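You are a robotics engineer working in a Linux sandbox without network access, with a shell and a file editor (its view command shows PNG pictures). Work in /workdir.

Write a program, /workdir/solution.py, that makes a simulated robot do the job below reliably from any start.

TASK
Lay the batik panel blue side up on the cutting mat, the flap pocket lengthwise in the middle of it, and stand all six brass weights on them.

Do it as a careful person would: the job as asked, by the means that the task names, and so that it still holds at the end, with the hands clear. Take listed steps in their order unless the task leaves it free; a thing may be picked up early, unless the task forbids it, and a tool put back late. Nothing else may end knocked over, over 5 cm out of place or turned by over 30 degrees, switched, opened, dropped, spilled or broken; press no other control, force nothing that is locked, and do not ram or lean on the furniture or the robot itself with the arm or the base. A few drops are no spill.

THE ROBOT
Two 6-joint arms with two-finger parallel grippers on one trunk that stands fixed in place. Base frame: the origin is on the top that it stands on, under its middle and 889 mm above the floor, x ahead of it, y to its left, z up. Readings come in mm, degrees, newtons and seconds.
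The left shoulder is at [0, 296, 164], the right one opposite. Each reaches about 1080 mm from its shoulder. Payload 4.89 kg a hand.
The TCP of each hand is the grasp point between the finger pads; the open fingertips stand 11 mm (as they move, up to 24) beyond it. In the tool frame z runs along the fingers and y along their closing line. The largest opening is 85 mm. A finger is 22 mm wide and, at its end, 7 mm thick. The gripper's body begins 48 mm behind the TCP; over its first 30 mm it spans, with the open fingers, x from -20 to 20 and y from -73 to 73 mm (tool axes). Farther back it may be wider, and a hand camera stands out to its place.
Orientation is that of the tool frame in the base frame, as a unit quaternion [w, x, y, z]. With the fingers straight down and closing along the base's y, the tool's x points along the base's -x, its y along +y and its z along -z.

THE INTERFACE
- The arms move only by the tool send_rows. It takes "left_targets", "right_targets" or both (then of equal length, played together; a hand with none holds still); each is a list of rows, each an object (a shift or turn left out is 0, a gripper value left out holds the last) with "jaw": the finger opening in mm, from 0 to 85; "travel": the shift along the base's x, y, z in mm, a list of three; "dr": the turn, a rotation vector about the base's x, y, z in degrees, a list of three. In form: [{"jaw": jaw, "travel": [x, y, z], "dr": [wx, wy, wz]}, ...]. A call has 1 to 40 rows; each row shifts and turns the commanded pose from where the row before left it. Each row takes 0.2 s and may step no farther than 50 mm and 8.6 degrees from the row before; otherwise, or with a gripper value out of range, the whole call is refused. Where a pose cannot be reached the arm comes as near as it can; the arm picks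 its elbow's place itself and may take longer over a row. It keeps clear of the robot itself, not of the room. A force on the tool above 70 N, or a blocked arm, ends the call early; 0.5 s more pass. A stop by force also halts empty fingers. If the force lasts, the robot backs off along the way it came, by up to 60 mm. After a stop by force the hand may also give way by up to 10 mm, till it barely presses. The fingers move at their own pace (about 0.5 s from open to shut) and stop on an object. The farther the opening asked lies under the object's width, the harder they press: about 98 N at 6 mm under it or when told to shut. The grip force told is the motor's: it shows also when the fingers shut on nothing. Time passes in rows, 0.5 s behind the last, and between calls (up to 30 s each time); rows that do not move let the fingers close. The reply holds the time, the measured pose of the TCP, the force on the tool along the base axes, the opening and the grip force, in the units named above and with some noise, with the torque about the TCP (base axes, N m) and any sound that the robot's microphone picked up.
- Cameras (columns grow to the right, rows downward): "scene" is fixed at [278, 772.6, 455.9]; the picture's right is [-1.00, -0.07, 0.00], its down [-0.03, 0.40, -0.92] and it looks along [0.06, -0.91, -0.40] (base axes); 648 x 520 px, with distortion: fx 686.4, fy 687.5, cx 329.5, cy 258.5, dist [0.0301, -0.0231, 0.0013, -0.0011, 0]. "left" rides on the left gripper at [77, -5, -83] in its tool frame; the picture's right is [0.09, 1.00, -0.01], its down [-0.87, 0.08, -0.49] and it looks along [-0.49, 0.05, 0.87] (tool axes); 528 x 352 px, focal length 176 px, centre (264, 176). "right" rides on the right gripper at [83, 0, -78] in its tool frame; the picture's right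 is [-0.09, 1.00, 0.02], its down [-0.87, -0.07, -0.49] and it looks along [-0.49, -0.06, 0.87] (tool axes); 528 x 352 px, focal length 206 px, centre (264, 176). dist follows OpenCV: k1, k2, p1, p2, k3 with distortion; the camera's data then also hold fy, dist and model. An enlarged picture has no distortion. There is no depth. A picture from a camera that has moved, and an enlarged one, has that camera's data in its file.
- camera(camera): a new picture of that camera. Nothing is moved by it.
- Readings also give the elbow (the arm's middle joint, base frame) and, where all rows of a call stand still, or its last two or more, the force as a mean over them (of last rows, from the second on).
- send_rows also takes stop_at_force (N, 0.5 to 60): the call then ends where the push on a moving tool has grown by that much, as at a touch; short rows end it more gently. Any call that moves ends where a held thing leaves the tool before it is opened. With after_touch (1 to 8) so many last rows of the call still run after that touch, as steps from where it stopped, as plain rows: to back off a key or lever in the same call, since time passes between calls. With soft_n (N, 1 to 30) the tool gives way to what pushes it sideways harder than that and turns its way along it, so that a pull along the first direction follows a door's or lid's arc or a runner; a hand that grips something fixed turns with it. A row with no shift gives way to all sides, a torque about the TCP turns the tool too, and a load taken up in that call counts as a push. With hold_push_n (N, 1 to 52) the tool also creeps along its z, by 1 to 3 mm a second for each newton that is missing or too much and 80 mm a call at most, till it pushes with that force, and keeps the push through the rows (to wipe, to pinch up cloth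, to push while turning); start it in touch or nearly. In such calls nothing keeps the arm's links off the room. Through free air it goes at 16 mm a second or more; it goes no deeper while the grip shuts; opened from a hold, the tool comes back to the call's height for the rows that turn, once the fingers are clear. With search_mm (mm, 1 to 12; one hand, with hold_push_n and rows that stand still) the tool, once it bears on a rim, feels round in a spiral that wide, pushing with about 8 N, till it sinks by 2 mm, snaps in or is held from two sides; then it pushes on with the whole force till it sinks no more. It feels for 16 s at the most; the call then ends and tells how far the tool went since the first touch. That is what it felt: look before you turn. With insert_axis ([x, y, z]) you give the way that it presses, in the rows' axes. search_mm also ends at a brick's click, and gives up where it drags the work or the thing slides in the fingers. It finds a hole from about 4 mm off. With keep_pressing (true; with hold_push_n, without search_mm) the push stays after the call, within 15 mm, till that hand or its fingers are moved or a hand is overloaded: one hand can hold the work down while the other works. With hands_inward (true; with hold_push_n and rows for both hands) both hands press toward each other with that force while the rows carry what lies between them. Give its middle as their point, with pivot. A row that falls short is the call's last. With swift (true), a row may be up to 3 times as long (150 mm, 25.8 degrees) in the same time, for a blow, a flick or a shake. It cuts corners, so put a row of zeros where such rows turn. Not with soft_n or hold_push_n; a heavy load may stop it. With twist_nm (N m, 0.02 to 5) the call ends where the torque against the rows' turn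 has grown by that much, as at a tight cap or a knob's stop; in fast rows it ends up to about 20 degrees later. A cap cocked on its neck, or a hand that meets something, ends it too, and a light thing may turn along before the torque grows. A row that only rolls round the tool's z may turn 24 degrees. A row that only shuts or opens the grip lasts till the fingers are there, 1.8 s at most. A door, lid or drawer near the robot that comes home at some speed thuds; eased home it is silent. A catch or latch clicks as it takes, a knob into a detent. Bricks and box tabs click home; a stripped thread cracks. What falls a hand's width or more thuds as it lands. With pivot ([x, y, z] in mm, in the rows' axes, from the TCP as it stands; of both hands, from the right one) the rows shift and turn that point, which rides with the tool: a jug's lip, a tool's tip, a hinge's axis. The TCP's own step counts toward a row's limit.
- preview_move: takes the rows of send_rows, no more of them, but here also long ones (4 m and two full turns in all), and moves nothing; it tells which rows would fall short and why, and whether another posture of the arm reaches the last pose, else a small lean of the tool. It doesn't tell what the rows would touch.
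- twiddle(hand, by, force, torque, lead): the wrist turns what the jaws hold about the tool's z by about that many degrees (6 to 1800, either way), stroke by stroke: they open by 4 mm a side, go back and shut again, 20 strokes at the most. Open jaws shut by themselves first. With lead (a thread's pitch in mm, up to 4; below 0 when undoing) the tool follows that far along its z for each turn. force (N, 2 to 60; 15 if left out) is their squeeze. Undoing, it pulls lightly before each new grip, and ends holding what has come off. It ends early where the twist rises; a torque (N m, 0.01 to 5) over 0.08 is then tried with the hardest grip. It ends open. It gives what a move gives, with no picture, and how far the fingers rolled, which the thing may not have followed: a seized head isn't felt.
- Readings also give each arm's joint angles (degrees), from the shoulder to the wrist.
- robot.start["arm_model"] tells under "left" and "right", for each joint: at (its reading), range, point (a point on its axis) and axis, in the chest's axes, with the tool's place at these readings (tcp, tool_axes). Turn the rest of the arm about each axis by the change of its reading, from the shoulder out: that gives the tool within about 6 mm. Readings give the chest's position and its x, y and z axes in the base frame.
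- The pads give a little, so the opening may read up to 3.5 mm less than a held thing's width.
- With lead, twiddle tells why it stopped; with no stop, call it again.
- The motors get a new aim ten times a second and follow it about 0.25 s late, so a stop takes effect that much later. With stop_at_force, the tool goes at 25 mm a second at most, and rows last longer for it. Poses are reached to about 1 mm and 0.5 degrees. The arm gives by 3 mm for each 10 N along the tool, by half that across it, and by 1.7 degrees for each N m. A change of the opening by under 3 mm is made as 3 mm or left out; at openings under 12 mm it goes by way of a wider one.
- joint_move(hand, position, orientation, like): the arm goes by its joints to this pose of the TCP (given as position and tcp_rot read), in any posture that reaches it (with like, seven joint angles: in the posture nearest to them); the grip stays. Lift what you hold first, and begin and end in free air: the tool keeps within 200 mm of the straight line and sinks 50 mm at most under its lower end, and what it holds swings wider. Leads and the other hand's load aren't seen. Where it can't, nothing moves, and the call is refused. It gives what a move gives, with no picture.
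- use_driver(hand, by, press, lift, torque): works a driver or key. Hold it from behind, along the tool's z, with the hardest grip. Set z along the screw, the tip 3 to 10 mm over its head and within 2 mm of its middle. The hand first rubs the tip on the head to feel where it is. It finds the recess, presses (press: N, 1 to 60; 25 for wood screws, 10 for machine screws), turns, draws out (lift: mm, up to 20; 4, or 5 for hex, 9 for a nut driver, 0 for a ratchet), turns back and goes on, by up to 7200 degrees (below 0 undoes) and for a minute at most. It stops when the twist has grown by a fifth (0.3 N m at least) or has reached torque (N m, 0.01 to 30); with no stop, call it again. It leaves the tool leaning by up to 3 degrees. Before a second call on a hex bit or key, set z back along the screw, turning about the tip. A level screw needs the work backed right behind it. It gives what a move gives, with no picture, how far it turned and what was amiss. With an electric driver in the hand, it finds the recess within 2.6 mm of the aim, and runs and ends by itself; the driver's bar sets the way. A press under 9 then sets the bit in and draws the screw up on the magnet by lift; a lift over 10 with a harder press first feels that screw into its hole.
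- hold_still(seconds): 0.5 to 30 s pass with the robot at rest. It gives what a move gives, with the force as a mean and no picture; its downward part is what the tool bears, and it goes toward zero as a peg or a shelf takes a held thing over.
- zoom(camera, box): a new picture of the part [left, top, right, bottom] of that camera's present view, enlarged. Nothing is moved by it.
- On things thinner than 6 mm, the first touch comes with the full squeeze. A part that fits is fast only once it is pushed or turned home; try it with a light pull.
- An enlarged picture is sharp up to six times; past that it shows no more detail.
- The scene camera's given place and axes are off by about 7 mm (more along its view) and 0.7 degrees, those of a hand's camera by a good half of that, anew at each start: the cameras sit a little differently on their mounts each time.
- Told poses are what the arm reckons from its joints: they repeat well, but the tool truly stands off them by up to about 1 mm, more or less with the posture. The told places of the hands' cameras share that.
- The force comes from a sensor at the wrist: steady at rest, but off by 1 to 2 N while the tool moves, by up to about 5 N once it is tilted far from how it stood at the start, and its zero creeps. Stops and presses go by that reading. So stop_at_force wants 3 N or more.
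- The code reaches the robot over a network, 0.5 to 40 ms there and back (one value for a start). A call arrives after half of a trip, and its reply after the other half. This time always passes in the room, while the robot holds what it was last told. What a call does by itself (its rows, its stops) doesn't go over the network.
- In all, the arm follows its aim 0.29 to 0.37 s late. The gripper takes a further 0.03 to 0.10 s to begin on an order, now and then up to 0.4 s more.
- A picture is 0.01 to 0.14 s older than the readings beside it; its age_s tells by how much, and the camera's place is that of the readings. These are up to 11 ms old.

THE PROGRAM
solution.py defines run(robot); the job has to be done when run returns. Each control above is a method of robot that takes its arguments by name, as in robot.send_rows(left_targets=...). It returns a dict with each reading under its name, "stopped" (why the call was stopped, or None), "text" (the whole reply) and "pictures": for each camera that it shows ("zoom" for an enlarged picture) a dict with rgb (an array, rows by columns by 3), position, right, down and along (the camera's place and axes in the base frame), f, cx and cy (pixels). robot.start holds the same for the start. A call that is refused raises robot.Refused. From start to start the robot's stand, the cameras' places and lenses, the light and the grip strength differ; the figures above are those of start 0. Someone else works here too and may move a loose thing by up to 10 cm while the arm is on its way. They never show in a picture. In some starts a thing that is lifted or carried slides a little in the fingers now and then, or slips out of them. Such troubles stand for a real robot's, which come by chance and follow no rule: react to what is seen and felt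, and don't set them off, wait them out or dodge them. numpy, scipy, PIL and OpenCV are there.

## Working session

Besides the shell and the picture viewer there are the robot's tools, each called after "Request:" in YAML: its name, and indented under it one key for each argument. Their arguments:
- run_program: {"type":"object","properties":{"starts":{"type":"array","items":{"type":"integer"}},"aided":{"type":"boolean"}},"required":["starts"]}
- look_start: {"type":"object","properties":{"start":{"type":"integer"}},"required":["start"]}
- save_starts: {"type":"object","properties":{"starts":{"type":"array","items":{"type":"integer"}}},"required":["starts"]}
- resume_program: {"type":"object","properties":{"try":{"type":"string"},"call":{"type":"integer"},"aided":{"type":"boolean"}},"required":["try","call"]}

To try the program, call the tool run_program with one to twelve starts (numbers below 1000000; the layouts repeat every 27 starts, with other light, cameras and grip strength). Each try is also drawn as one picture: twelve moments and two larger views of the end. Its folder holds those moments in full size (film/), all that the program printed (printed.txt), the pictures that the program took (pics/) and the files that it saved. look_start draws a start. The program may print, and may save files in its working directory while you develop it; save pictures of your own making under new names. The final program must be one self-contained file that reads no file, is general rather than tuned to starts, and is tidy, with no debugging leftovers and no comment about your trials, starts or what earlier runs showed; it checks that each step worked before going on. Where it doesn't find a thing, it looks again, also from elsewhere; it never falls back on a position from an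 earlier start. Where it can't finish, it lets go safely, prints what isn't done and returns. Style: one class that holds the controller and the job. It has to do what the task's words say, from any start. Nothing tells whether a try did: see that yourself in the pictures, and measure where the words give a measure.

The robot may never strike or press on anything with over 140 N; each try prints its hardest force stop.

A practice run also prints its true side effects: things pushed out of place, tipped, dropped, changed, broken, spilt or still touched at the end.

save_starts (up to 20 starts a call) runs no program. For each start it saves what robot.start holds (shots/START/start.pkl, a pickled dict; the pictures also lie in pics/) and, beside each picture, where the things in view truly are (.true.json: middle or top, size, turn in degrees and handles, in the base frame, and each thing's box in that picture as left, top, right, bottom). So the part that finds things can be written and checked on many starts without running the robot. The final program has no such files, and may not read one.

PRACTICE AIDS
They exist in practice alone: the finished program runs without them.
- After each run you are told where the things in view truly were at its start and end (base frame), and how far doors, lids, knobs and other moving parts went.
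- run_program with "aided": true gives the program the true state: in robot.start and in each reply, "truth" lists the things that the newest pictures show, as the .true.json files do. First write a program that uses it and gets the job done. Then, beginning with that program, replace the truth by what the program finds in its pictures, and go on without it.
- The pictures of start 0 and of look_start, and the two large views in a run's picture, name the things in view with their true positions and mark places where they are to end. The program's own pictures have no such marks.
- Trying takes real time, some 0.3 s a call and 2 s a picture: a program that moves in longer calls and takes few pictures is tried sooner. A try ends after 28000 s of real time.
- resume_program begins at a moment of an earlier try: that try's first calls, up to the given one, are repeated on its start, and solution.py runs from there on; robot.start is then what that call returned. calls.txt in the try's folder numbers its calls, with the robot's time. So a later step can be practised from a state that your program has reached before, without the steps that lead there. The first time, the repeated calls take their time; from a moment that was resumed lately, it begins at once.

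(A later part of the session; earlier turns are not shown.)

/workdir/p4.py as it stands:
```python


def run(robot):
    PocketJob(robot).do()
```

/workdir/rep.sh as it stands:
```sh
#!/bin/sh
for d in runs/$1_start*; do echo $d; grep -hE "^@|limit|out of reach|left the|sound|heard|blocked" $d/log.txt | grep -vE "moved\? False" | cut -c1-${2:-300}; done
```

Request:
run_program:
  starts: [9,0,1,3,4,5,10,12]
  aided: true

```text
start 9: the program ran to its end; ended at 258 s after 181 calls; force stops 0; side effects: none; picture: runs/022_start9/film.png
truly, at the start (base frame, mm): batik panel middle [486.0, 229.0, -6.0], its own corners [[353.0, 395.0, -6.0], [290.0, 131.0, -6.0], [627.0, 65.0, -6.0], [685.0, 322.0, -6.0]], 100% lying open; flap pocket middle [439.0, 245.0, -2.0], its own corners [[367.0, 429.0, -6.0], [251.0, 303.0, -6.0], [473.0, 77.0, -4.0], [609.0, 222.0, -2.0]], 100% lying open; brass pattern weight middle [175.0, -287.0, 11.0], turned -104.0 degrees; brass pattern weight middle [227.0, -296.0, 11.0], turned -100.0 degrees; brass pattern weight middle [279.0, -305.0, 11.0], turned -100.0 degrees; brass pattern weight middle [332.0, -314.0, 11.0], turned -100.0 degrees; brass pattern weight middle [384.0, -323.0, 11.0], turned -100.0 degrees; brass pattern weight middle [436.0, -332.0, 11.0], turned -100.0 degrees; green cutting mat middle [388.0, -84.0, -5.0], turned -100.0 degrees; small spray bottle middle [307.0, -522.0, 105.0], turned -26.0 degrees; wooden weight tray middle [305.0, -310.0, -2.0], turned -100.0 degrees
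truly, at the end (base frame, mm): batik panel middle [383.0, -91.0, -2.0], its own corners [[246.0, 73.0, -2.0], [193.0, -189.0, -2.0], [526.0, -251.0, -1.0], [578.0, 6.0, -2.0]], 100% lying open; flap pocket middle [392.0, -92.0, 2.0], its own corners [[226.0, 14.0, 1.0], [205.0, -156.0, 0.0], [518.0, -207.0, 1.0], [542.0, -12.0, 1.0]], 100% lying open; brass pattern weight middle [219.0, -171.0, 15.0], turned -104.0 degrees; brass pattern weight middle [262.0, 45.0, 14.0], turned -100.0 degrees; brass pattern weight middle [355.0, -139.0, 17.0], turned -101.0 degrees; brass pattern weight middle [367.0, -36.0, 17.0], turned -99.0 degrees; brass pattern weight middle [483.0, -155.0, 17.0], turned -100.0 degrees; brass pattern weight middle [495.0, -50.0, 17.0], turned -101.0 degrees; green cutting mat middle [388.0, -84.0, -5.0], turned -100.0 degrees; wooden weight tray middle [305.0, -310.0, -2.0], turned -100.0 degrees
Done: the panel lies on the mat, the pocket on it, and six weights on them.

start 0: the program ran to its end; ended at 268 s after 181 calls; force stops 0; side effects: none; picture: runs/022_start0/film.png
truly, at the start (base frame, mm): batik panel middle [478.0, 231.0, -8.0], its own corners [[323.0, 376.0, -8.0], [297.0, 106.0, -8.0], [640.0, 90.0, -8.0], [661.0, 352.0, -8.0]], 100% lying open; flap pocket middle [429.0, 240.0, -4.0], its own corners [[332.0, 412.0, -8.0], [234.0, 271.0, -8.0], [487.0, 79.0, -6.0], [600.0, 242.0, -4.0]], 100% lying open; brass pattern weight middle [244.0, -324.0, 9.0], turned -25.0 degrees; brass pattern weight middle [297.0, -326.0, 9.0], turned -91.0 degrees; brass pattern weight middle [350.0, -327.0, 9.0], turned -91.0 degrees; brass pattern weight middle [403.0, -328.0, 9.0], turned -91.0 degrees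; brass pattern weight middle [456.0, -330.0, 9.0], turned -91.0 degrees; brass pattern weight middle [509.0, -331.0, 9.0], turned -91.0 degrees; green cutting mat middle [429.0, -107.0, -7.0], turned -91.0 degrees; small spray bottle middle [339.0, -518.0, 103.0], turned -131.0 degrees; wooden weight tray middle [376.0, -328.0, -4.0], turned -91.0 degrees
truly, at the end (base frame, mm): batik panel middle [437.0, -111.0, -4.0], its own corners [[275.0, 28.0, -4.0], [266.0, -239.0, -3.0], [605.0, -245.0, -1.0], [614.0, 16.0, -4.0]], 100% lying open; flap pocket middle [448.0, -108.0, 0.0], its own corners [[277.0, -9.0, -2.0], [265.0, -180.0, 3.0], [580.0, -216.0, 3.0], [594.0, -19.0, -1.0]], 100% lying open; brass pattern weight middle [296.0, -216.0, 12.0], turned -25.0 degrees; brass pattern weight middle [302.0, 2.0, 13.0], turned -95.0 degrees; brass pattern weight middle [543.0, -164.0, 15.0], turned -94.0 degrees; brass pattern weight middle [423.0, -50.0, 15.0], turned -94.0 degrees; brass pattern weight middle [415.0, -156.0, 15.0], turned -93.0 degrees; brass pattern weight middle [550.0, -61.0, 15.0], turned -93.0 degrees; green cutting mat middle [429.0, -107.0, -7.0], turned -91.0 degrees; wooden weight tray middle [376.0, -328.0, -4.0], turned -91.0 degrees; small spray bottle middle [339.0, -518.0, 103.0], turned -131.0 degrees
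Done: the panel lies on the mat, the pocket on it, and six weights on them.

start 1: the program ran to its end; ended at 257 s after 181 calls; force stops 0; side effects: none; picture: runs/022_start1/film.png
truly, at the start (base frame, mm): batik panel middle [435.0, 308.0, -4.0], its own corners [[271.0, 443.0, -4.0], [262.0, 172.0, -4.0], [606.0, 176.0, -4.0], [611.0, 439.0, -4.0]], 100% lying open; flap pocket middle [386.0, 314.0, 0.0], its own corners [[278.0, 479.0, -4.0], [189.0, 333.0, -4.0], [453.0, 156.0, -2.0], [556.0, 326.0, 0.0]], 100% lying open; brass pattern weight middle [235.0, -261.0, 13.0], turned -159.0 degrees; brass pattern weight middle [288.0, -259.0, 13.0], turned -88.0 degrees; brass pattern weight middle [341.0, -257.0, 13.0], turned -88.0 degrees; brass pattern weight middle [394.0, -255.0, 13.0], turned -88.0 degrees; brass pattern weight middle [447.0, -254.0, 13.0], turned -88.0 degrees; brass pattern weight middle [500.0, -252.0, 13.0], turned -88.0 degrees; green cutting mat middle [406.0, -33.0, -3.0], turned -90.0 degrees; small spray bottle middle [384.0, -449.0, 107.0], turned 175.0 degrees; wooden weight tray middle [367.0, -256.0, 0.0], turned -88.0 degrees
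truly, at the end (base frame, mm): batik panel middle [412.0, -42.0, 0.0], its own corners [[251.0, 98.0, 0.0], [240.0, -171.0, 1.0], [579.0, -176.0, 1.0], [590.0, 85.0, 0.0]], 100% lying open; flap pocket middle [422.0, -33.0, 4.0], its own corners [[248.0, 60.0, 2.0], [242.0, -111.0, 4.0], [557.0, -137.0, 7.0], [565.0, 60.0, 3.0]], 100% lying open; brass pattern weight middle [268.0, -144.0, 16.0], turned -159.0 degrees; brass pattern weight middle [276.0, 71.0, 17.0], turned -87.0 degrees; brass pattern weight middle [517.0, -87.0, 19.0], turned -87.0 degrees; brass pattern weight middle [395.0, 21.0, 19.0], turned -87.0 degrees; brass pattern weight middle [392.0, -83.0, 19.0], turned -87.0 degrees; brass pattern weight middle [522.0, 16.0, 19.0], turned -87.0 degrees; green cutting mat middle [406.0, -33.0, -3.0], turned -90.0 degrees; wooden weight tray middle [367.0, -256.0, 0.0], turned -88.0 degrees; small spray bottle middle [384.0, -449.0, 107.0], turned 175.0 degrees
Done: the panel lies on the mat, the pocket on it, and six weights on them.

start 3: the program ran to its end; ended at 268 s after 185 calls; force stops 0; side effects: none; picture: runs/022_start3/film.png
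truly, at the start (base frame, mm): batik panel middle [430.0, 236.0, -1.0], its own corners [[274.0, 380.0, -1.0], [251.0, 109.0, -1.0], [594.0, 96.0, -1.0], [613.0, 358.0, -1.0]], 100% lying open; flap pocket middle [381.0, 244.0, 2.0], its own corners [[282.0, 416.0, -1.0], [186.0, 274.0, -1.0], [440.0, 84.0, 1.0], [552.0, 248.0, 2.0]], 100% lying open; brass pattern weight middle [200.0, -322.0, 16.0], turned 119.0 degrees; brass pattern weight middle [253.0, -322.0, 16.0], turned -91.0 degrees; brass pattern weight middle [306.0, -323.0, 16.0], turned -91.0 degrees; brass pattern weight middle [359.0, -324.0, 16.0], turned -91.0 degrees; brass pattern weight middle [412.0, -325.0, 16.0], turned -91.0 degrees; brass pattern weight middle [465.0, -326.0, 16.0], turned -91.0 degrees; green cutting mat middle [377.0, -104.0, -1.0], turned -91.0 degrees; small spray bottle middle [248.0, -496.0, 110.0], turned -117.0 degrees; wooden weight tray middle [333.0, -324.0, 2.0], turned -91.0 degrees
truly, at the end (base frame, mm): batik panel middle [381.0, -109.0, 3.0], its own corners [[218.0, 29.0, 3.0], [211.0, -240.0, 3.0], [550.0, -241.0, 4.0], [556.0, 20.0, 3.0]], 100% lying open; flap pocket middle [389.0, -109.0, 6.0], its own corners [[213.0, -19.0, 5.0], [209.0, -190.0, 8.0], [525.0, -210.0, 10.0], [530.0, -14.0, 6.0]], 100% lying open; brass pattern weight middle [240.0, -217.0, 19.0], turned 118.0 degrees; brass pattern weight middle [244.0, 2.0, 19.0], turned -91.0 degrees; brass pattern weight middle [357.0, -161.0, 21.0], turned -93.0 degrees; brass pattern weight middle [360.0, -57.0, 21.0], turned -93.0 degrees; brass pattern weight middle [485.0, -164.0, 21.0], turned -95.0 degrees; brass pattern weight middle [487.0, -62.0, 21.0], turned -91.0 degrees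; green cutting mat middle [377.0, -105.0, -1.0], turned -91.0 degrees; wooden weight tray middle [333.0, -324.0, 2.0], turned -91.0 degrees; small spray bottle middle [248.0, -496.0, 110.0], turned -117.0 degrees
Done: the panel lies on the mat, the pocket on it, and six weights on them.

start 4: the program ran to its end; ended at 266 s after 158 calls; force stops 0; side effects: none; picture: runs/022_start4/film.png
truly, at the start (base frame, mm): batik panel middle [412.0, 235.0, -8.0], its own corners [[256.0, 380.0, -9.0], [232.0, 109.0, -8.0], [575.0, 95.0, -8.0], [595.0, 357.0, -8.0]], 100% lying open; flap pocket middle [363.0, 244.0, -5.0], its own corners [[265.0, 416.0, -8.0], [168.0, 274.0, -8.0], [422.0, 83.0, -6.0], [534.0, 247.0, -5.0]], 100% lying open; brass pattern weight middle [180.0, -321.0, 9.0], turned 163.0 degrees; brass pattern weight middle [233.0, -322.0, 9.0], turned -91.0 degrees; brass pattern weight middle [286.0, -323.0, 9.0], turned -91.0 degrees; brass pattern weight middle [339.0, -325.0, 9.0], turned -91.0 degrees; brass pattern weight middle [392.0, -326.0, 9.0], turned -91.0 degrees; brass pattern weight middle [445.0, -327.0, 9.0], turned -91.0 degrees; green cutting mat middle [362.0, -98.0, -8.0], turned -93.0 degrees; small spray bottle middle [314.0, -520.0, 103.0], turned -71.0 degrees; wooden weight tray middle [313.0, -324.0, -5.0], turned -91.0 degrees
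truly, at the end (base frame, mm): batik panel middle [363.0, -96.0, -3.0], its own corners [[203.0, 45.0, -4.0], [196.0, -219.0, -4.0], [526.0, -232.0, -4.0], [542.0, 26.0, -4.0]], 100% lying open; flap pocket middle [307.0, -97.0, 0.0], its own corners [[196.0, 66.0, -3.0], [111.0, -83.0, -8.0], [379.0, -252.0, -3.0], [477.0, -82.0, -1.0]], 100% lying open; brass pattern weight middle [180.0, -321.0, 9.0], turned 163.0 degrees; brass pattern weight middle [233.0, -322.0, 9.0], turned -91.0 degrees; brass pattern weight middle [286.0, -323.0, 9.0], turned -91.0 degrees; brass pattern weight middle [339.0, -325.0, 9.0], turned -91.0 degrees; brass pattern weight middle [392.0, -326.0, 9.0], turned -91.0 degrees; brass pattern weight middle [445.0, -327.0, 9.0], turned -91.0 degrees; green cutting mat middle [362.0, -98.0, -8.0], turned -93.0 degrees; wooden weight tray middle [313.0, -324.0, -5.0], turned -91.0 degrees; small spray bottle middle [314.0, -520.0, 103.0], turned -71.0 degrees
Not done: laying panel and pocket; standing the weights on them (dev limit).

start 5: the program ran to its end; ended at 231 s after 138 calls; force stops 0; side effects: none; picture: runs/022_start5/film.png
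truly, at the start (base frame, mm): batik panel middle [490.0, 238.0, -3.0], its own corners [[339.0, 388.0, -3.0], [306.0, 118.0, -3.0], [649.0, 92.0, -3.0], [677.0, 354.0, -3.0]], 100% lying open; flap pocket middle [442.0, 248.0, 1.0], its own corners [[349.0, 423.0, -3.0], [247.0, 285.0, -3.0], [495.0, 86.0, -1.0], [613.0, 246.0, 1.0]], 100% lying open; brass pattern weight middle [241.0, -311.0, 14.0], turned -31.0 degrees; brass pattern weight middle [294.0, -313.0, 14.0], turned -93.0 degrees; brass pattern weight middle [347.0, -316.0, 14.0], turned -93.0 degrees; brass pattern weight middle [400.0, -319.0, 14.0], turned -93.0 degrees; brass pattern weight middle [453.0, -322.0, 14.0], turned -93.0 degrees; brass pattern weight middle [506.0, -324.0, 14.0], turned -93.0 degrees; green cutting mat middle [425.0, -100.0, -2.0], turned -93.0 degrees; wooden weight tray middle [373.0, -318.0, 1.0], turned -93.0 degrees
truly, at the end (base frame, mm): batik panel middle [424.0, -99.0, 2.0], its own corners [[262.0, 39.0, 1.0], [263.0, -218.0, 1.0], [590.0, -234.0, 1.0], [602.0, 27.0, 1.0]], 100% lying open; flap pocket middle [367.0, -98.0, 5.0], its own corners [[256.0, 65.0, 2.0], [171.0, -83.0, -3.0], [438.0, -253.0, 3.0], [537.0, -82.0, 5.0]], 100% lying open; brass pattern weight middle [241.0, -311.0, 14.0], turned -31.0 degrees; brass pattern weight middle [294.0, -313.0, 14.0], turned -93.0 degrees; brass pattern weight middle [347.0, -316.0, 14.0], turned -93.0 degrees; brass pattern weight middle [400.0, -319.0, 14.0], turned -93.0 degrees; brass pattern weight middle [453.0, -322.0, 14.0], turned -93.0 degrees; brass pattern weight middle [506.0, -324.0, 14.0], turned -93.0 degrees; green cutting mat middle [425.0, -100.0, -2.0], turned -93.0 degrees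; wooden weight tray middle [373.0, -318.0, 1.0], turned -93.0 degrees
truly, parts that move: iron heat dial turns from 0 (shut) to 270 (open) degrees: 270 at the start, 270 to 270 on the way, 270 at the end
Not done: laying panel and pocket; standing the weights on them (dev limit).

start 10: the program ran to its end; ended at 288 s after 211 calls; force stops 0; side effects: none; picture: runs/022_start10/film.png
truly, at the start (base frame, mm): batik panel middle [495.0, 152.0, -1.0], its own corners [[362.0, 318.0, -1.0], [299.0, 54.0, -1.0], [636.0, -11.0, -1.0], [694.0, 245.0, -1.0]], 100% lying open; flap pocket middle [448.0, 168.0, 2.0], its own corners [[376.0, 352.0, -1.0], [259.0, 226.0, -1.0], [482.0, 0.0, 1.0], [618.0, 146.0, 2.0]], 100% lying open; brass pattern weight middle [184.0, -365.0, 16.0], turned -12.0 degrees; brass pattern weight middle [236.0, -373.0, 16.0], turned -100.0 degrees; brass pattern weight middle [289.0, -382.0, 16.0], turned -100.0 degrees; brass pattern weight middle [341.0, -391.0, 16.0], turned -100.0 degrees; brass pattern weight middle [393.0, -400.0, 16.0], turned -100.0 degrees; brass pattern weight middle [445.0, -409.0, 16.0], turned -100.0 degrees; green cutting mat middle [391.0, -177.0, -1.0], turned -100.0 degrees; wooden weight tray middle [315.0, -387.0, 2.0], turned -100.0 degrees
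truly, at the end (base frame, mm): batik panel middle [390.0, -182.0, 3.0], its own corners [[246.0, -23.0, 3.0], [205.0, -287.0, 3.0], [539.0, -336.0, 4.0], [581.0, -77.0, 3.0]], 100% lying open; flap pocket middle [398.0, -183.0, 6.0], its own corners [[233.0, -75.0, 4.0], [210.0, -244.0, 8.0], [523.0, -299.0, 6.0], [549.0, -104.0, 6.0]], 100% lying open; brass pattern weight middle [268.0, -54.0, 19.0], turned -12.0 degrees; brass pattern weight middle [500.0, -141.0, 21.0], turned -123.0 degrees; brass pattern weight middle [359.0, -231.0, 21.0], turned -99.0 degrees; brass pattern weight middle [373.0, -125.0, 21.0], turned -100.0 degrees; brass pattern weight middle [233.0, -269.0, 19.0], turned -101.0 degrees; brass pattern weight middle [487.0, -247.0, 21.0], turned -100.0 degrees; green cutting mat middle [391.0, -177.0, -1.0], turned -100.0 degrees; wooden weight tray middle [315.0, -387.0, 2.0], turned -100.0 degrees
truly, parts that move: iron heat dial turns from 0 (shut) to 270 (open) degrees: 270 at the start, 270 to 270 on the way, 270 at the end
Done: the panel lies on the mat, the pocket on it, and six weights on them.

start 12: the program ran to its end; ended at 284 s after 197 calls; force stops 0; side effects: none; picture: runs/022_start12/film.png
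truly, at the start (base frame, mm): batik panel middle [492.0, 207.0, -4.0], its own corners [[352.0, 367.0, -4.0], [300.0, 100.0, -4.0], [640.0, 49.0, -4.0], [687.0, 308.0, -4.0]], 100% lying open; flap pocket middle [445.0, 220.0, 0.0], its own corners [[365.0, 401.0, -4.0], [253.0, 271.0, -4.0], [486.0, 54.0, -2.0], [615.0, 206.0, 0.0]], 100% lying open; brass pattern weight middle [203.0, -323.0, 13.0], turned 170.0 degrees; brass pattern weight middle [256.0, -329.0, 13.0], turned -97.0 degrees; brass pattern weight middle [308.0, -336.0, 13.0], turned -97.0 degrees; brass pattern weight middle [361.0, -342.0, 13.0], turned -97.0 degrees; brass pattern weight middle [414.0, -349.0, 13.0], turned -97.0 degrees; brass pattern weight middle [466.0, -356.0, 13.0], turned -97.0 degrees; green cutting mat middle [416.0, -110.0, -3.0], turned -95.0 degrees; small spray bottle middle [304.0, -564.0, 107.0], turned -140.0 degrees; wooden weight tray middle [335.0, -339.0, 0.0], turned -97.0 degrees
truly, at the end (base frame, mm): batik panel middle [414.0, -114.0, 0.0], its own corners [[262.0, 36.0, 0.0], [237.0, -233.0, 2.0], [573.0, -258.0, 2.0], [600.0, 2.0, 0.0]], 100% lying open; flap pocket middle [424.0, -108.0, 4.0], its own corners [[257.0, -3.0, 2.0], [238.0, -173.0, 4.0], [551.0, -221.0, 7.0], [574.0, -26.0, 3.0]], 100% lying open; brass pattern weight middle [267.0, -210.0, 16.0], turned 170.0 degrees; brass pattern weight middle [286.0, 7.0, 17.0], turned -98.0 degrees; brass pattern weight middle [516.0, -172.0, 19.0], turned -97.0 degrees; brass pattern weight middle [389.0, -157.0, 19.0], turned -97.0 degrees; brass pattern weight middle [528.0, -68.0, 19.0], turned -98.0 degrees; brass pattern weight middle [401.0, -56.0, 19.0], turned -104.0 degrees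; green cutting mat middle [416.0, -110.0, -3.0], turned -95.0 degrees; wooden weight tray middle [335.0, -339.0, 0.0], turned -97.0 degrees
truly, parts that move: iron heat dial turns from 0 (shut) to 270 (open) degrees: 270 at the start, 270 to 270 on the way, 270 at the end
Done: the panel lies on the mat, the pocket on it, and six weights on them.
```

```bash
cd /workdir; ./rep.sh 022 | grep -v "joint 3"
```

```text
runs/022_start0
@ see 25 panel [ 36.4 340.4] -1.6 [335.2 262.3] pocket [-76.7  26.8] -31.8 [391.3 218.1]
@ pull_panel 0
@ pinch 36 right True 1.9 50.2 (10.0, 1.0) (8.0, 1.0)
@ pinch 38 left True 3.0 67.6 (17.0, 1.0) (9.0, 1.0)
@ see 56 panel [ 7.5 -3.4] 0.4 [332.5 264.9] pocket [-80.1  28.4] -32.1 [393.3 219.8]
@ shift_pocket 0
@ pinch 67 right True 8.5 20.8 (21.0, 0.99) (38.0, 1.0)
@ pinch 69 left True 4.1 97.5 (21.0, 0.98) (41.0, 0.88)
@ see 85 panel [12.1 -3.1] 0.2 [335.6 265.9] pocket [-30.7   7. ] -2.8 [398.8 219.4]
@ weights 94 6 [2, 2, 2, 2, 2, 3]
@ weights 176 6 [3, 3, 3, 1, 4, 4]
@ VERDICT overhang -20.0 pocket [10.9  3.3] -2.6 open 1.0 1.0 tops 8.0 15.0 W [(-138, -108, 3, 0), (-137, 109, 4, 5), (107, -50, 6, 1), (-15, 60, 6, 2), (-20, -45, 6, 1), (111, 52, 6, 2)]
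runs/022_start1
@ see 25 panel [ 25.3 340.6] 0.3 [334.4 261.7] pocket [-76.6  27.2] -31.8 [389.4 216. ]
@ pull_panel 0
@ pinch 36 right True 2.6 33.7 (10.0, 1.0) (9.0, 1.0)
@ pinch 38 left True 3.2 39.4 (18.0, 1.0) (9.0, 1.0)
@ see 56 panel [ 5.  -4.3] -0.2 [335.2 264.3] pocket [-77.5  28.4] -32.5 [391.1 218.3]
@ shift_pocket 0
@ pinch 67 right True 8.3 10.5 (20.0, 1.0) (37.0, 1.0)
@ pinch 69 left True 4.5 35.0 (18.0, 0.99) (41.0, 0.86)
@ see 85 panel [ 8.8 -8.5] -2.0 [335.3 264.4] pocket [-30.6  10.3] -0.4 [395.3 218.2]
@ weights 94 6 [1, 0, 1, 1, 0, 1]
@ weights 176 6 [2, 1, 1, 2, 3, 3]
@ VERDICT overhang -12.0 pocket [9.8 9.3] -0.8 open 1.0 1.0 tops 7.0 15.0 W [(-141, -105, 3, 0), (-138, 109, 4, 5), (106, -42, 6, 1), (-18, 62, 6, 2), (-18, -41, 6, 1), (108, 60, 6, 2)]
runs/022_start10
@ see 25 panel [ 45.  340.3] -1.6 [335.9 263. ] pocket [-77.8  27.6] -31.8 [392.4 216.4]
@ pull_panel 0
@ pinch 36 right True 2.8 20.2 (12.0, 1.0) (9.0, 1.0)
@ pinch 38 left True 2.8 76.8 (14.0, 0.99) (9.0, 1.0)
@ see 56 panel [ 0. -4.] 1.0 [330.7 265.6] pocket [-82.   28.1] -32.1 [394.3 218.3]
@ shift_pocket 0
@ pinch 67 right True 6.0 62.1 (20.0, 1.0) (39.0, 1.0)
@ pinch 69 left True 4.0 76.4 (20.0, 0.98) (42.0, 0.86)
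@ see 85 panel [ 2.6 -4.9] 0.9 [337.3 265.8] pocket [-33.5  -0.2] 1.2 [399.5 216.6]
@ weights 94 6 [2, 3, 2, 2, 2, 2]
#102 t168.3 (6) l [254.7, -172.1, 85.3] F[-0.2, 0.6, 0.4] g0.0/62 row 8 (left hand): the held thing left the tool
@ move_weight 103 [ 235. -375.] [265.8 -54.6] False [-90.  -1.]
@ weights 110 6 [4, 4, 2, 2, 2, 2]
@ weights 206 6 [3, 1, 1, 2, 1, 4]
@ VERDICT overhang -14.0 pocket [8.1 0.2] 1.1 open 1.0 1.0 tops 6.0 16.0 W [(-140, 107, 4, 4), (102, 57, 6, 2), (-23, -53, 6, 2), (-25, 53, 6, 2), (-141, -109, 4, 4), (105, -49, 6, 1)]
runs/022_start12
@ see 25 panel [ 45.4 321.1] -3.9 [336.2 263.3] pocket [-77.5  27.1] -31.8 [392.3 216.6]
@ pull_panel 0
@ pinch 36 right True 2.4 35.4 (9.0, 1.0) (8.0, 1.0)
@ pinch 38 left True 3.1 36.3 (18.0, 1.0) (9.0, 1.0)
@ see 56 panel [ 1.2 -1.9] 0.6 [336.3 265.7] pocket [-79.5  28.2] -32.2 [394.3 218.2]
@ shift_pocket 0
@ pinch 67 right True 7.9 12.4 (20.0, 1.0) (37.0, 1.0)
@ pinch 69 left True 4.3 26.3 (18.0, 0.97) (40.0, 0.86)
@ see 85 panel [ 2.9 -4.3] -0.4 [337.7 266.3] pocket [-32.   8.] -1.2 [398.4 217.2]
@ weights 94 6 [1, 1, 0, 1, 0, 1]
#115 t188.3 (1) l [493.3, -227.2, 82.8] F[-0.5, 0.2, 0.8] g0.0/29 row 5 (left hand): the held thing left the tool
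@ move_weight 116 [ 467. -356.] [527.5 -67.3] False [-90.   0.]
@ weights 123 6 [6, 2, 1, 1, 1, 1]
@ weights 192 6 [3, 6, 1, 3, 2, 4]
@ VERDICT overhang -17.0 pocket [9.4 6.8] -1.4 open 1.0 1.0 tops 6.0 15.0 W [(-138, -108, 3, 0), (-138, 109, 4, 5), (106, -48, 6, 2), (-21, -45, 6, 1), (109, 55, 6, 1), (-18, 56, 6, 1)]
runs/022_start3
@ see 23 panel [ 42.9 341.4] -1.6 [337.1 264.2] pocket [-77.9  27.2] -31.8 [391.3 216. ]
@ pull_panel 0
@ pinch 34 right True 2.5 30.6 (8.0, 1.0) (8.0, 1.0)
@ pinch 36 left True 2.8 60.3 (12.0, 1.0) (8.0, 1.0)
@ see 54 panel [ 2.5 -3.4] 0.2 [336.9 266.5] pocket [-79.4  27.9] -32.2 [392.6 217.8]
@ shift_pocket 0
@ pinch 65 right True 8.4 8.2 (24.0, 0.97) (37.0, 1.0)
@ pinch 67 left True 4.3 49.1 (17.0, 0.97) (40.0, 0.85)
@ see 83 panel [ 7.7 -5. ] 0.3 [337.8 267.4] pocket [-34.5   2. ] -0.7 [398.7 216.8]
@ weights 92 6 [1, 1, 1, 3, 2, 2]
@ weights 180 6 [1, 1, 4, 4, 4, 2]
@ VERDICT overhang -17.0 pocket [8.  0.1] -0.5 open 1.0 1.0 tops 7.0 16.0 W [(-139, -110, 4, 4), (-138, 108, 4, 4), (-23, -52, 6, 2), (-21, 51, 6, 1), (104, -53, 6, 2), (105, 48, 6, 1)]
runs/022_start4
@ see 25 panel [ 29.1 336.9] 0.2 [336.1 262.8] pocket [-76.8  26.6] -31.8 [391.3 217.2]
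@ pull_panel 0
@ pinch 36 right True 2.8 17.2 (7.0, 1.0) (9.0, 1.0)
@ pinch 38 left True 3.2 34.9 (15.0, 1.0) (9.0, 1.0)
@ see 56 panel [ 4.9 -7.3] -0.4 [337.9 265.9] pocket [-77.9  29. ] -32.5 [393.9 219.9]
@ shift_pocket 0
@ pinch 67 right True 8.0 56.8 (35.0, 0.96) (37.0, 1.0)
@ pinch 69 left True 4.4 52.1 (33.0, 0.94) (41.0, 0.86)
@ see 85 panel [64.8 20.5] 25.1 [324.3 264.9] pocket [-91.2  11. ] -25.8 [396.4 218.8]
@ slide_panel 0
@ see 106 panel [ 1.8 -0.1] 0.9 [327.5 264.7] pocket [-90.6  12.2] -27.2 [391.1 218.9]
@ shift_pocket 0
@ pinch 117 right True 8.4 75.3 (43.0, 0.94) (38.0, 1.0)
@ pinch 119 left True 6.4 45.7 (41.0, 0.88) (41.0, 0.87)
@ see 135 panel [56.3 26.1] 27.6 [327.7 262.8] pocket [-87.3  13.7] -27.1 [396.2 217.9]
@ slide_panel 0
@ VERDICT overhang -21.0 pocket [-55.9  -3.7] -27.3 open 1.0 1.0 tops 15.0 17.0 W [(-172, -233, 1, 0), (-119, -231, 1, 0), (-66, -230, 1, 0), (-13, -229, 1, 0), (39, -228, 1, 0), (92, -226, 1, 0)]
runs/022_start5
@ see 25 panel [ 43.2 340.8] -1.5 [336.6 263.4] pocket [-77.3  27.7] -31.9 [391.3 215.9]
@ pull_panel 0
@ pinch 36 right True 2.4 39.7 (9.0, 1.0) (8.0, 1.0)
@ pinch 38 left True 3.1 58.9 (18.0, 0.99) (8.0, 1.0)
@ see 56 panel [ 7.1 -3.9] 0.7 [331.2 265.5] pocket [-80.5  29.5] -32.4 [393.4 218. ]
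@ shift_pocket 0
@ moved? True
@ see 73 panel [ 6.9 -3.8] 0.6 [331.2 265.7] pocket [-80.5  29.3] -32.4 [393.3 218.1]
@ shift_pocket 1
@ pinch 82 right True 7.5 73.8 (40.0, 0.96) (38.0, 1.0)
@ pinch 84 left True 4.1 68.8 (38.0, 0.93) (42.0, 0.85)
@ see 100 panel [69.4 24.3] 27.9 [319.9 263.1] pocket [-93.6  16.5] -27.6 [396.8 216.6]
@ slide_panel 0
@ moved? True
@ see 117 panel [68.5 24.1] 28.1 [321.2 263.5] pocket [-93.9  17.2] -27.8 [396.4 216.4]
@ slide_panel 1
@ VERDICT overhang -19.0 pocket [-57.   -1.4] -27.6 open 1.0 1.0 tops 17.0 16.0 W [(-173, -219, 0, 0), (-120, -219, 0, 0), (-67, -220, 0, 0), (-14, -220, 0, 0), (38, -221, 0, 0), (91, -221, 0, 0)]
runs/022_start9
@ see 25 panel [ 35.8 327. ] -0.8 [339.1 265.4] pocket [-77.5  27.3] -31.9 [395.1 219.8]
@ pull_panel 0
@ pinch 36 right True 2.1 17.3 (7.0, 1.0) (9.0, 1.0)
@ pinch 38 left True 2.7 82.0 (18.0, 1.0) (9.0, 1.0)
@ see 56 panel [-0.9 -1.7] 1.4 [336.7 268.6] pocket [-79.9  28.5] -32.3 [395.5 221.5]
@ shift_pocket 0
@ pinch 67 right True 6.7 61.0 (22.0, 1.0) (38.0, 1.0)
@ pinch 69 left True 4.0 63.9 (23.0, 0.97) (42.0, 0.86)
@ see 85 panel [-1.1 -6.9] -0.5 [340.6 268.6] pocket [-31.1  -1.4] 4.4 [402.9 220.5]
@ weights 94 6 [1, 1, 1, 1, 2, 3]
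@ weights 176 6 [7, 4, 2, 1, 5, 5]
@ VERDICT overhang -15.0 pocket [9.  0.7] 4.0 open 1.0 1.0 tops 5.0 15.0 W [(-145, -109, 4, 5), (-144, 110, 3, 0), (-18, -52, 6, 1), (-26, 50, 6, 2), (110, -43, 6, 1), (102, 61, 6, 2)]
```

```bash
cd /workdir && ls && wc -l p1.py p2.py p3.py p4.py dev.py full.py && cat p1.py
```

```text
__pycache__
base.py
col.py
dev.py
e1.py
e10.py
e2.py
e3.py
e4.py
e5.py
e6.py
e7.py
e8.py
e9.py
full.py
lay.txt
m0.png
m1.png
mk.sh
mont.py
ov.py
p1.py
p2.py
p2_old.py
p3.py
p3_old.py
p4.py
pics
rep.sh
runs
shots
solution.py
start0
t1.py
tp.py
tr.py
util.py
  260 p1.py
  209 p2.py
  273 p3.py
    4 p4.py
   39 dev.py
   30 full.py
  815 total
"""Lay the batik panel on the mat, centre the flap pocket on it and weight both down.

Lengths are in mm, angles in degrees and forces in N, all in the base frame.
"""
from collections import namedtuple

import cv2
import numpy as np
from scipy.optimize import least_squares
from scipy.spatial.transform import Rotation

# Pictures are redrawn as plans of the work top: rows run along x, columns along y, 1 mm each.
PLAN_ORIGIN = np.array([0.0, -650.0])
PLAN_XY = np.moveaxis(np.indices((850, 1350)), 0, -1) + PLAN_ORIGIN

# Nominal sizes; the fits find the actual ones.
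MAT_SIZE = np.array([410.0, 310.0])
PANEL_SIZE = np.array([338.0, 266.0])
POCKET_SIZE = np.array([390.0, 214.0])
FLAP_SHARE = 0.345
WEIGHT_RADIUS = 20.0
DISC_HEIGHT = 8.0
KNOB_HEIGHT = 24.0
WEIGHT_COUNT = 6

HANDS = ("left", "right")
MIDDLE_YAW = {"left": -50.0, "right": 50.0}
LEFT_ARM_BASE = (60.0, 420.0)
FINGERTIP = 24.0
STILL = {"travel": [0, 0, 0]}

# A flat thing: its middle, the heading of its length, and its length and width.
# The pocket's heading points from the flap to the closed end.
Flat = namedtuple("Flat", "middle heading size")
# A hand: fingers down, leant about their closing line, then turned about the vertical.
Pose = namedtuple("Pose", "place yaw lean", defaults=[0.0])


# ---------------------------------------------------------------- geometry

def wrap(angle, period=360.0):
    return (angle + period / 2) % period - period / 2


def axes(heading):
    """Rows: the unit vectors along and across a heading."""
    c, s = np.cos(np.radians(heading)), np.sin(np.radians(heading))
    return np.array([[c, s], [-s, c]])


def bearing(vector):
    return np.degrees(np.arctan2(vector[1], vector[0]))


def distance(a, b):
    return float(np.linalg.norm(np.asarray(a)[:2] - np.asarray(b)[:2]))


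def at(xy, z):
    return np.array([xy[0], xy[1], z], float)


def attitude(yaw, lean):
    return Rotation.from_euler("ZY", [yaw, 180 + lean], degrees=True)


def rows_between(start, turn, goal, count):
    """Equal steps from one pose, at which the tool has the given turn, to another."""
    rows = []
    for yaw, lean in np.linspace(start[1:], goal[1:], count + 1)[1:]:
        before, turn = turn, attitude(yaw, lean)
        rows.append({"travel": ((goal.place - start.place) / count).tolist(),
                     "dr": (turn * before.inv()).as_rotvec(degrees=True).tolist()})
    return rows


def to_base(flat, local):
    return flat.middle + np.asarray(local, float) @ axes(flat.heading)


def to_local(flat, xy):
    return (np.asarray(xy, float) - flat.middle) @ axes(flat.heading).T


def corners(flat):
    return to_base(flat, np.array([[-1, -1], [1, -1], [1, 1], [-1, 1]]) * flat.size / 2)


def outside_box(flat, xy):
    """How far points lie outside a rectangle (negative inside)."""
    return (np.abs(to_local(flat, xy)) - flat.size / 2).max(-1)


def outside_pocket(flat, xy):
    """How far points lie outside the pocket: a rectangle with half an ellipse for a flap."""
    local = to_local(flat, xy)
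    radii = flat.size * [FLAP_SHARE, 0.5]
    unit = (local + [flat.size[0] / 2 - radii[0], 0]) / radii
    radius = np.linalg.norm(unit, axis=-1)
    oval = (radius - 1) * radius / (np.linalg.norm(unit / radii, axis=-1) + 1e-9)
    return np.where(unit[..., 0] < 0, oval, outside_box(flat, xy))


# ---------------------------------------------------------------- vision

def project(picture, points):
    rays = np.asarray(points, float) - picture["position"]
    depth = np.maximum(rays @ picture["along"], 1.0)[..., None]
    across = np.stack([rays @ picture["right"], rays @ picture["down"]], -1)
    return picture["f"] * across / depth + [picture["cx"], picture["cy"]]


def plan_of(picture, height):
    """Hue (-60 to 300), saturation and value of the level plane at a height; black if unseen."""
    pixels = (project(picture, np.dstack([PLAN_XY, np.full(PLAN_XY.shape[:2], height)])) - 0.5)
    rgb = cv2.remap(np.float32(picture["rgb"]) / 255, np.float32(np.clip(pixels, -9, 9999)),
                    None, cv2.INTER_LINEAR)
    hue, saturation, value = cv2.split(
        cv2.cvtColor(cv2.GaussianBlur(rgb, (0, 0), 1.0), cv2.COLOR_RGB2HSV))
    return (hue + 60) % 360 - 60, saturation, value


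def cell(xy):
    """The row and column of points in a plan."""
    return tuple(np.int32(np.round(xy - PLAN_ORIGIN)).T)


def disc(radius):
    return cv2.getStructuringElement(cv2.MORPH_ELLIPSE, (2 * radius + 1, 2 * radius + 1))


def patches(mask, least_area):
    """The connected parts of a tidied mask, largest first."""
    mask = cv2.morphologyEx(np.uint8(mask), cv2.MORPH_CLOSE, disc(2))
    mask = cv2.morphologyEx(mask, cv2.MORPH_OPEN, disc(2))
    count, labels, stats, _ = cv2.connectedComponentsWithStats(mask)
    order = sorted(range(1, count), key=lambda k: -stats[k, cv2.CC_STAT_AREA])
    return [labels == k for k in order if stats[k, cv2.CC_STAT_AREA] >= least_area]


def rim(mask):
    contours, _ = cv2.findContours(np.uint8(mask), cv2.RETR_LIST, cv2.CHAIN_APPROX_NONE)
    return np.vstack([c[:, 0, ::-1] for c in contours] + [np.zeros((0, 2))]) + PLAN_ORIGIN


def blue(plan):
    hue, saturation, value = plan
    return (hue > 212) & (hue < 250) & (saturation > 0.5) & (value > 0.08)


def green(plan):
    hue, saturation, value = plan
    return (hue > 105) & (hue < 182) & (saturation > 0.3) & (value > 0.08)


def fit(outside, guess, points):
    """The outline nearest to most of the points, its size held loosely to the guess's."""
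    points = points[np.abs(outside(guess, points)) < 18][::2]
    if len(points) < 100:
        return None

    def misfit(p):
        return np.r_[outside(Flat(p[:2], p[2], p[3:]), points), 0.3 * (p[3:] - guess.size)]

    p = least_squares(misfit, np.r_[guess.middle, guess.heading, guess.size],
                      loss="cauchy", f_scale=3.0).x
    return Flat(p[:2], p[2], p[3:])


def find_sheet(mask, size, hidden):
    """The rectangle of about this size that a mask shows, not counting its hidden edges."""
    points = np.zeros((0, 2))
    for patch in patches(mask, 250)[:40]:
        edge = rim(patch)
        joined = np.vstack([points, edge[~hidden[cell(edge)]]])
        if len(joined) and all(sorted(cv2.minAreaRect(np.float32(joined))[1]) < 1.15 * size[::-1]):
            points = joined
    if len(points) < 200:
        return None
    middle, sides, heading = cv2.minAreaRect(np.float32(points))
    heading = wrap(heading + (90 if sides[0] < sides[1] else 0), 180)
    sheet = fit(outside_box, Flat(np.array(middle), heading, np.sort(sides)[::-1]), points)
    return sheet if sheet and all(np.abs(sheet.size / size - 1) < 0.2) else None


def find_flap(plan):
    """The mask of the most glowing orange patch."""
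    hue, saturation, value = plan
    orange = (hue > -15) & (hue < 30) & (saturation > 0.5)
    seed = np.unravel_index(cv2.blur(saturation * value * orange, (70, 70)).argmax(), hue.shape)
    near = np.linalg.norm(PLAN_XY - PLAN_XY[seed], axis=-1) < 30
    tone = [np.median(channel[near]) for channel in plan]
    alike = (np.abs(hue - tone[0]) < 9) & (saturation > 0.75 * tone[1]) & (value > 0.6 * tone[2])
    alike = cv2.morphologyEx(np.uint8(alike & orange), cv2.MORPH_OPEN, disc(4))
    _, labels = cv2.connectedComponents(alike)
    return (labels == np.median(labels[near])) & (labels > 0)


def find_pocket(plan):
    """The pocket, by its flap and by its edges against panel and mat."""
    flap = find_flap(plan)
    if not 0.6 < flap.sum() / (np.pi / 4 * FLAP_SHARE * POCKET_SIZE.prod()) < 1.4:
        return None
    centroid, edge = PLAN_XY[flap].mean(0), rim(cv2.dilate(np.uint8(flap), disc(4)))
    ground = sum(patches(blue(plan) | green(plan), 2000), np.zeros(flap.shape)) > 0
    bare = PLAN_XY[::8, ::8][ground[::8, ::8]]
    mouth = (FLAP_SHARE - 0.5) * POCKET_SIZE[0]
    lead = 0.42 * FLAP_SHARE * POCKET_SIZE[0] - mouth

    def trespass(flat):
        """The share of an outline in which panel or mat is seen."""
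        return 8 * 8 * np.sum(outside_pocket(flat, bare) < -8) / POCKET_SIZE.prod()

    def misfit(flat):
        off = np.maximum(outside_pocket(flat, edge), to_local(flat, edge)[:, 0] - mouth - 4)
        return np.minimum(np.abs(off), 15).mean() + 40 * trespass(flat)

    pocket = min((Flat(centroid + lead * axes(heading)[0], heading, POCKET_SIZE)
                  for heading in range(-180, 180)), key=misfit)
    points = np.vstack([edge[to_local(pocket, edge)[:, 0] < mouth - 12], rim(ground)])
    for _ in range(2):
        pocket = pocket and fit(outside_pocket, pocket._replace(size=POCKET_SIZE), points)
    return pocket if pocket and trespass(pocket) < 0.04 else None


def find_flats(plan):
    """Mat, panel and pocket by name; None for what the plan does not show."""
    pocket = find_pocket(plan)
    hidden = cv2.dilate(np.uint8(plan[2] < 0.01), disc(8)) > 0
    if pocket:
        hidden |= outside_pocket(pocket, PLAN_XY) < 6
    panel = find_sheet(blue(plan), PANEL_SIZE, hidden)
    hidden |= cv2.dilate(np.uint8(blue(plan)), disc(7)) > 0
    return {"mat": find_sheet(green(plan), MAT_SIZE, hidden), "panel": panel, "pocket": pocket}


def roundness(plan, radius):
    """For each place, how clearly edges run round it at this radius (1 for a perfect circle)."""
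    _, saturation, value = plan
    turns = 0
    for channel in (np.log(value + 0.03), 2 * saturation):
        turns = turns + np.square(np.gradient(channel, axis=0) + 1j * np.gradient(channel, axis=1))
    turns = turns / (np.abs(turns) + 0.025 ** 2)
    rows, columns = np.indices((55, 55)) - 27
    ring = np.exp(-0.5 * np.square(np.hypot(rows, columns) - radius))
    ring = np.complex64(ring / ring.sum() * np.exp(2j * np.arctan2(columns, rows)))
    return (cv2.filter2D(np.float32(turns.real), -1, ring.real.copy())
            + cv2.filter2D(np.float32(turns.imag), -1, ring.imag.copy()))


def find_weights(picture, ground):
    """The places of the round, strongly yellow spots that have a weight's size."""
    plan = plan_of(picture, ground + DISC_HEIGHT)
    hue, saturation, value = plan
    brass = saturation * np.clip((22 - np.abs(hue - 42)) / 4, 0, 1) * (value > 0.06)
    colour = cv2.filter2D(brass, -1, disc(16) / disc(16).sum())
    shape = np.max([roundness(plan, WEIGHT_RADIUS * k) for k in (0.95, 1.0, 1.05)], 0)
    score = shape * colour
    peak = score == cv2.dilate(score, np.ones((45, 45)))
    return list(PLAN_XY[peak & (shape > 0.58) & (colour > 0.55)])
```

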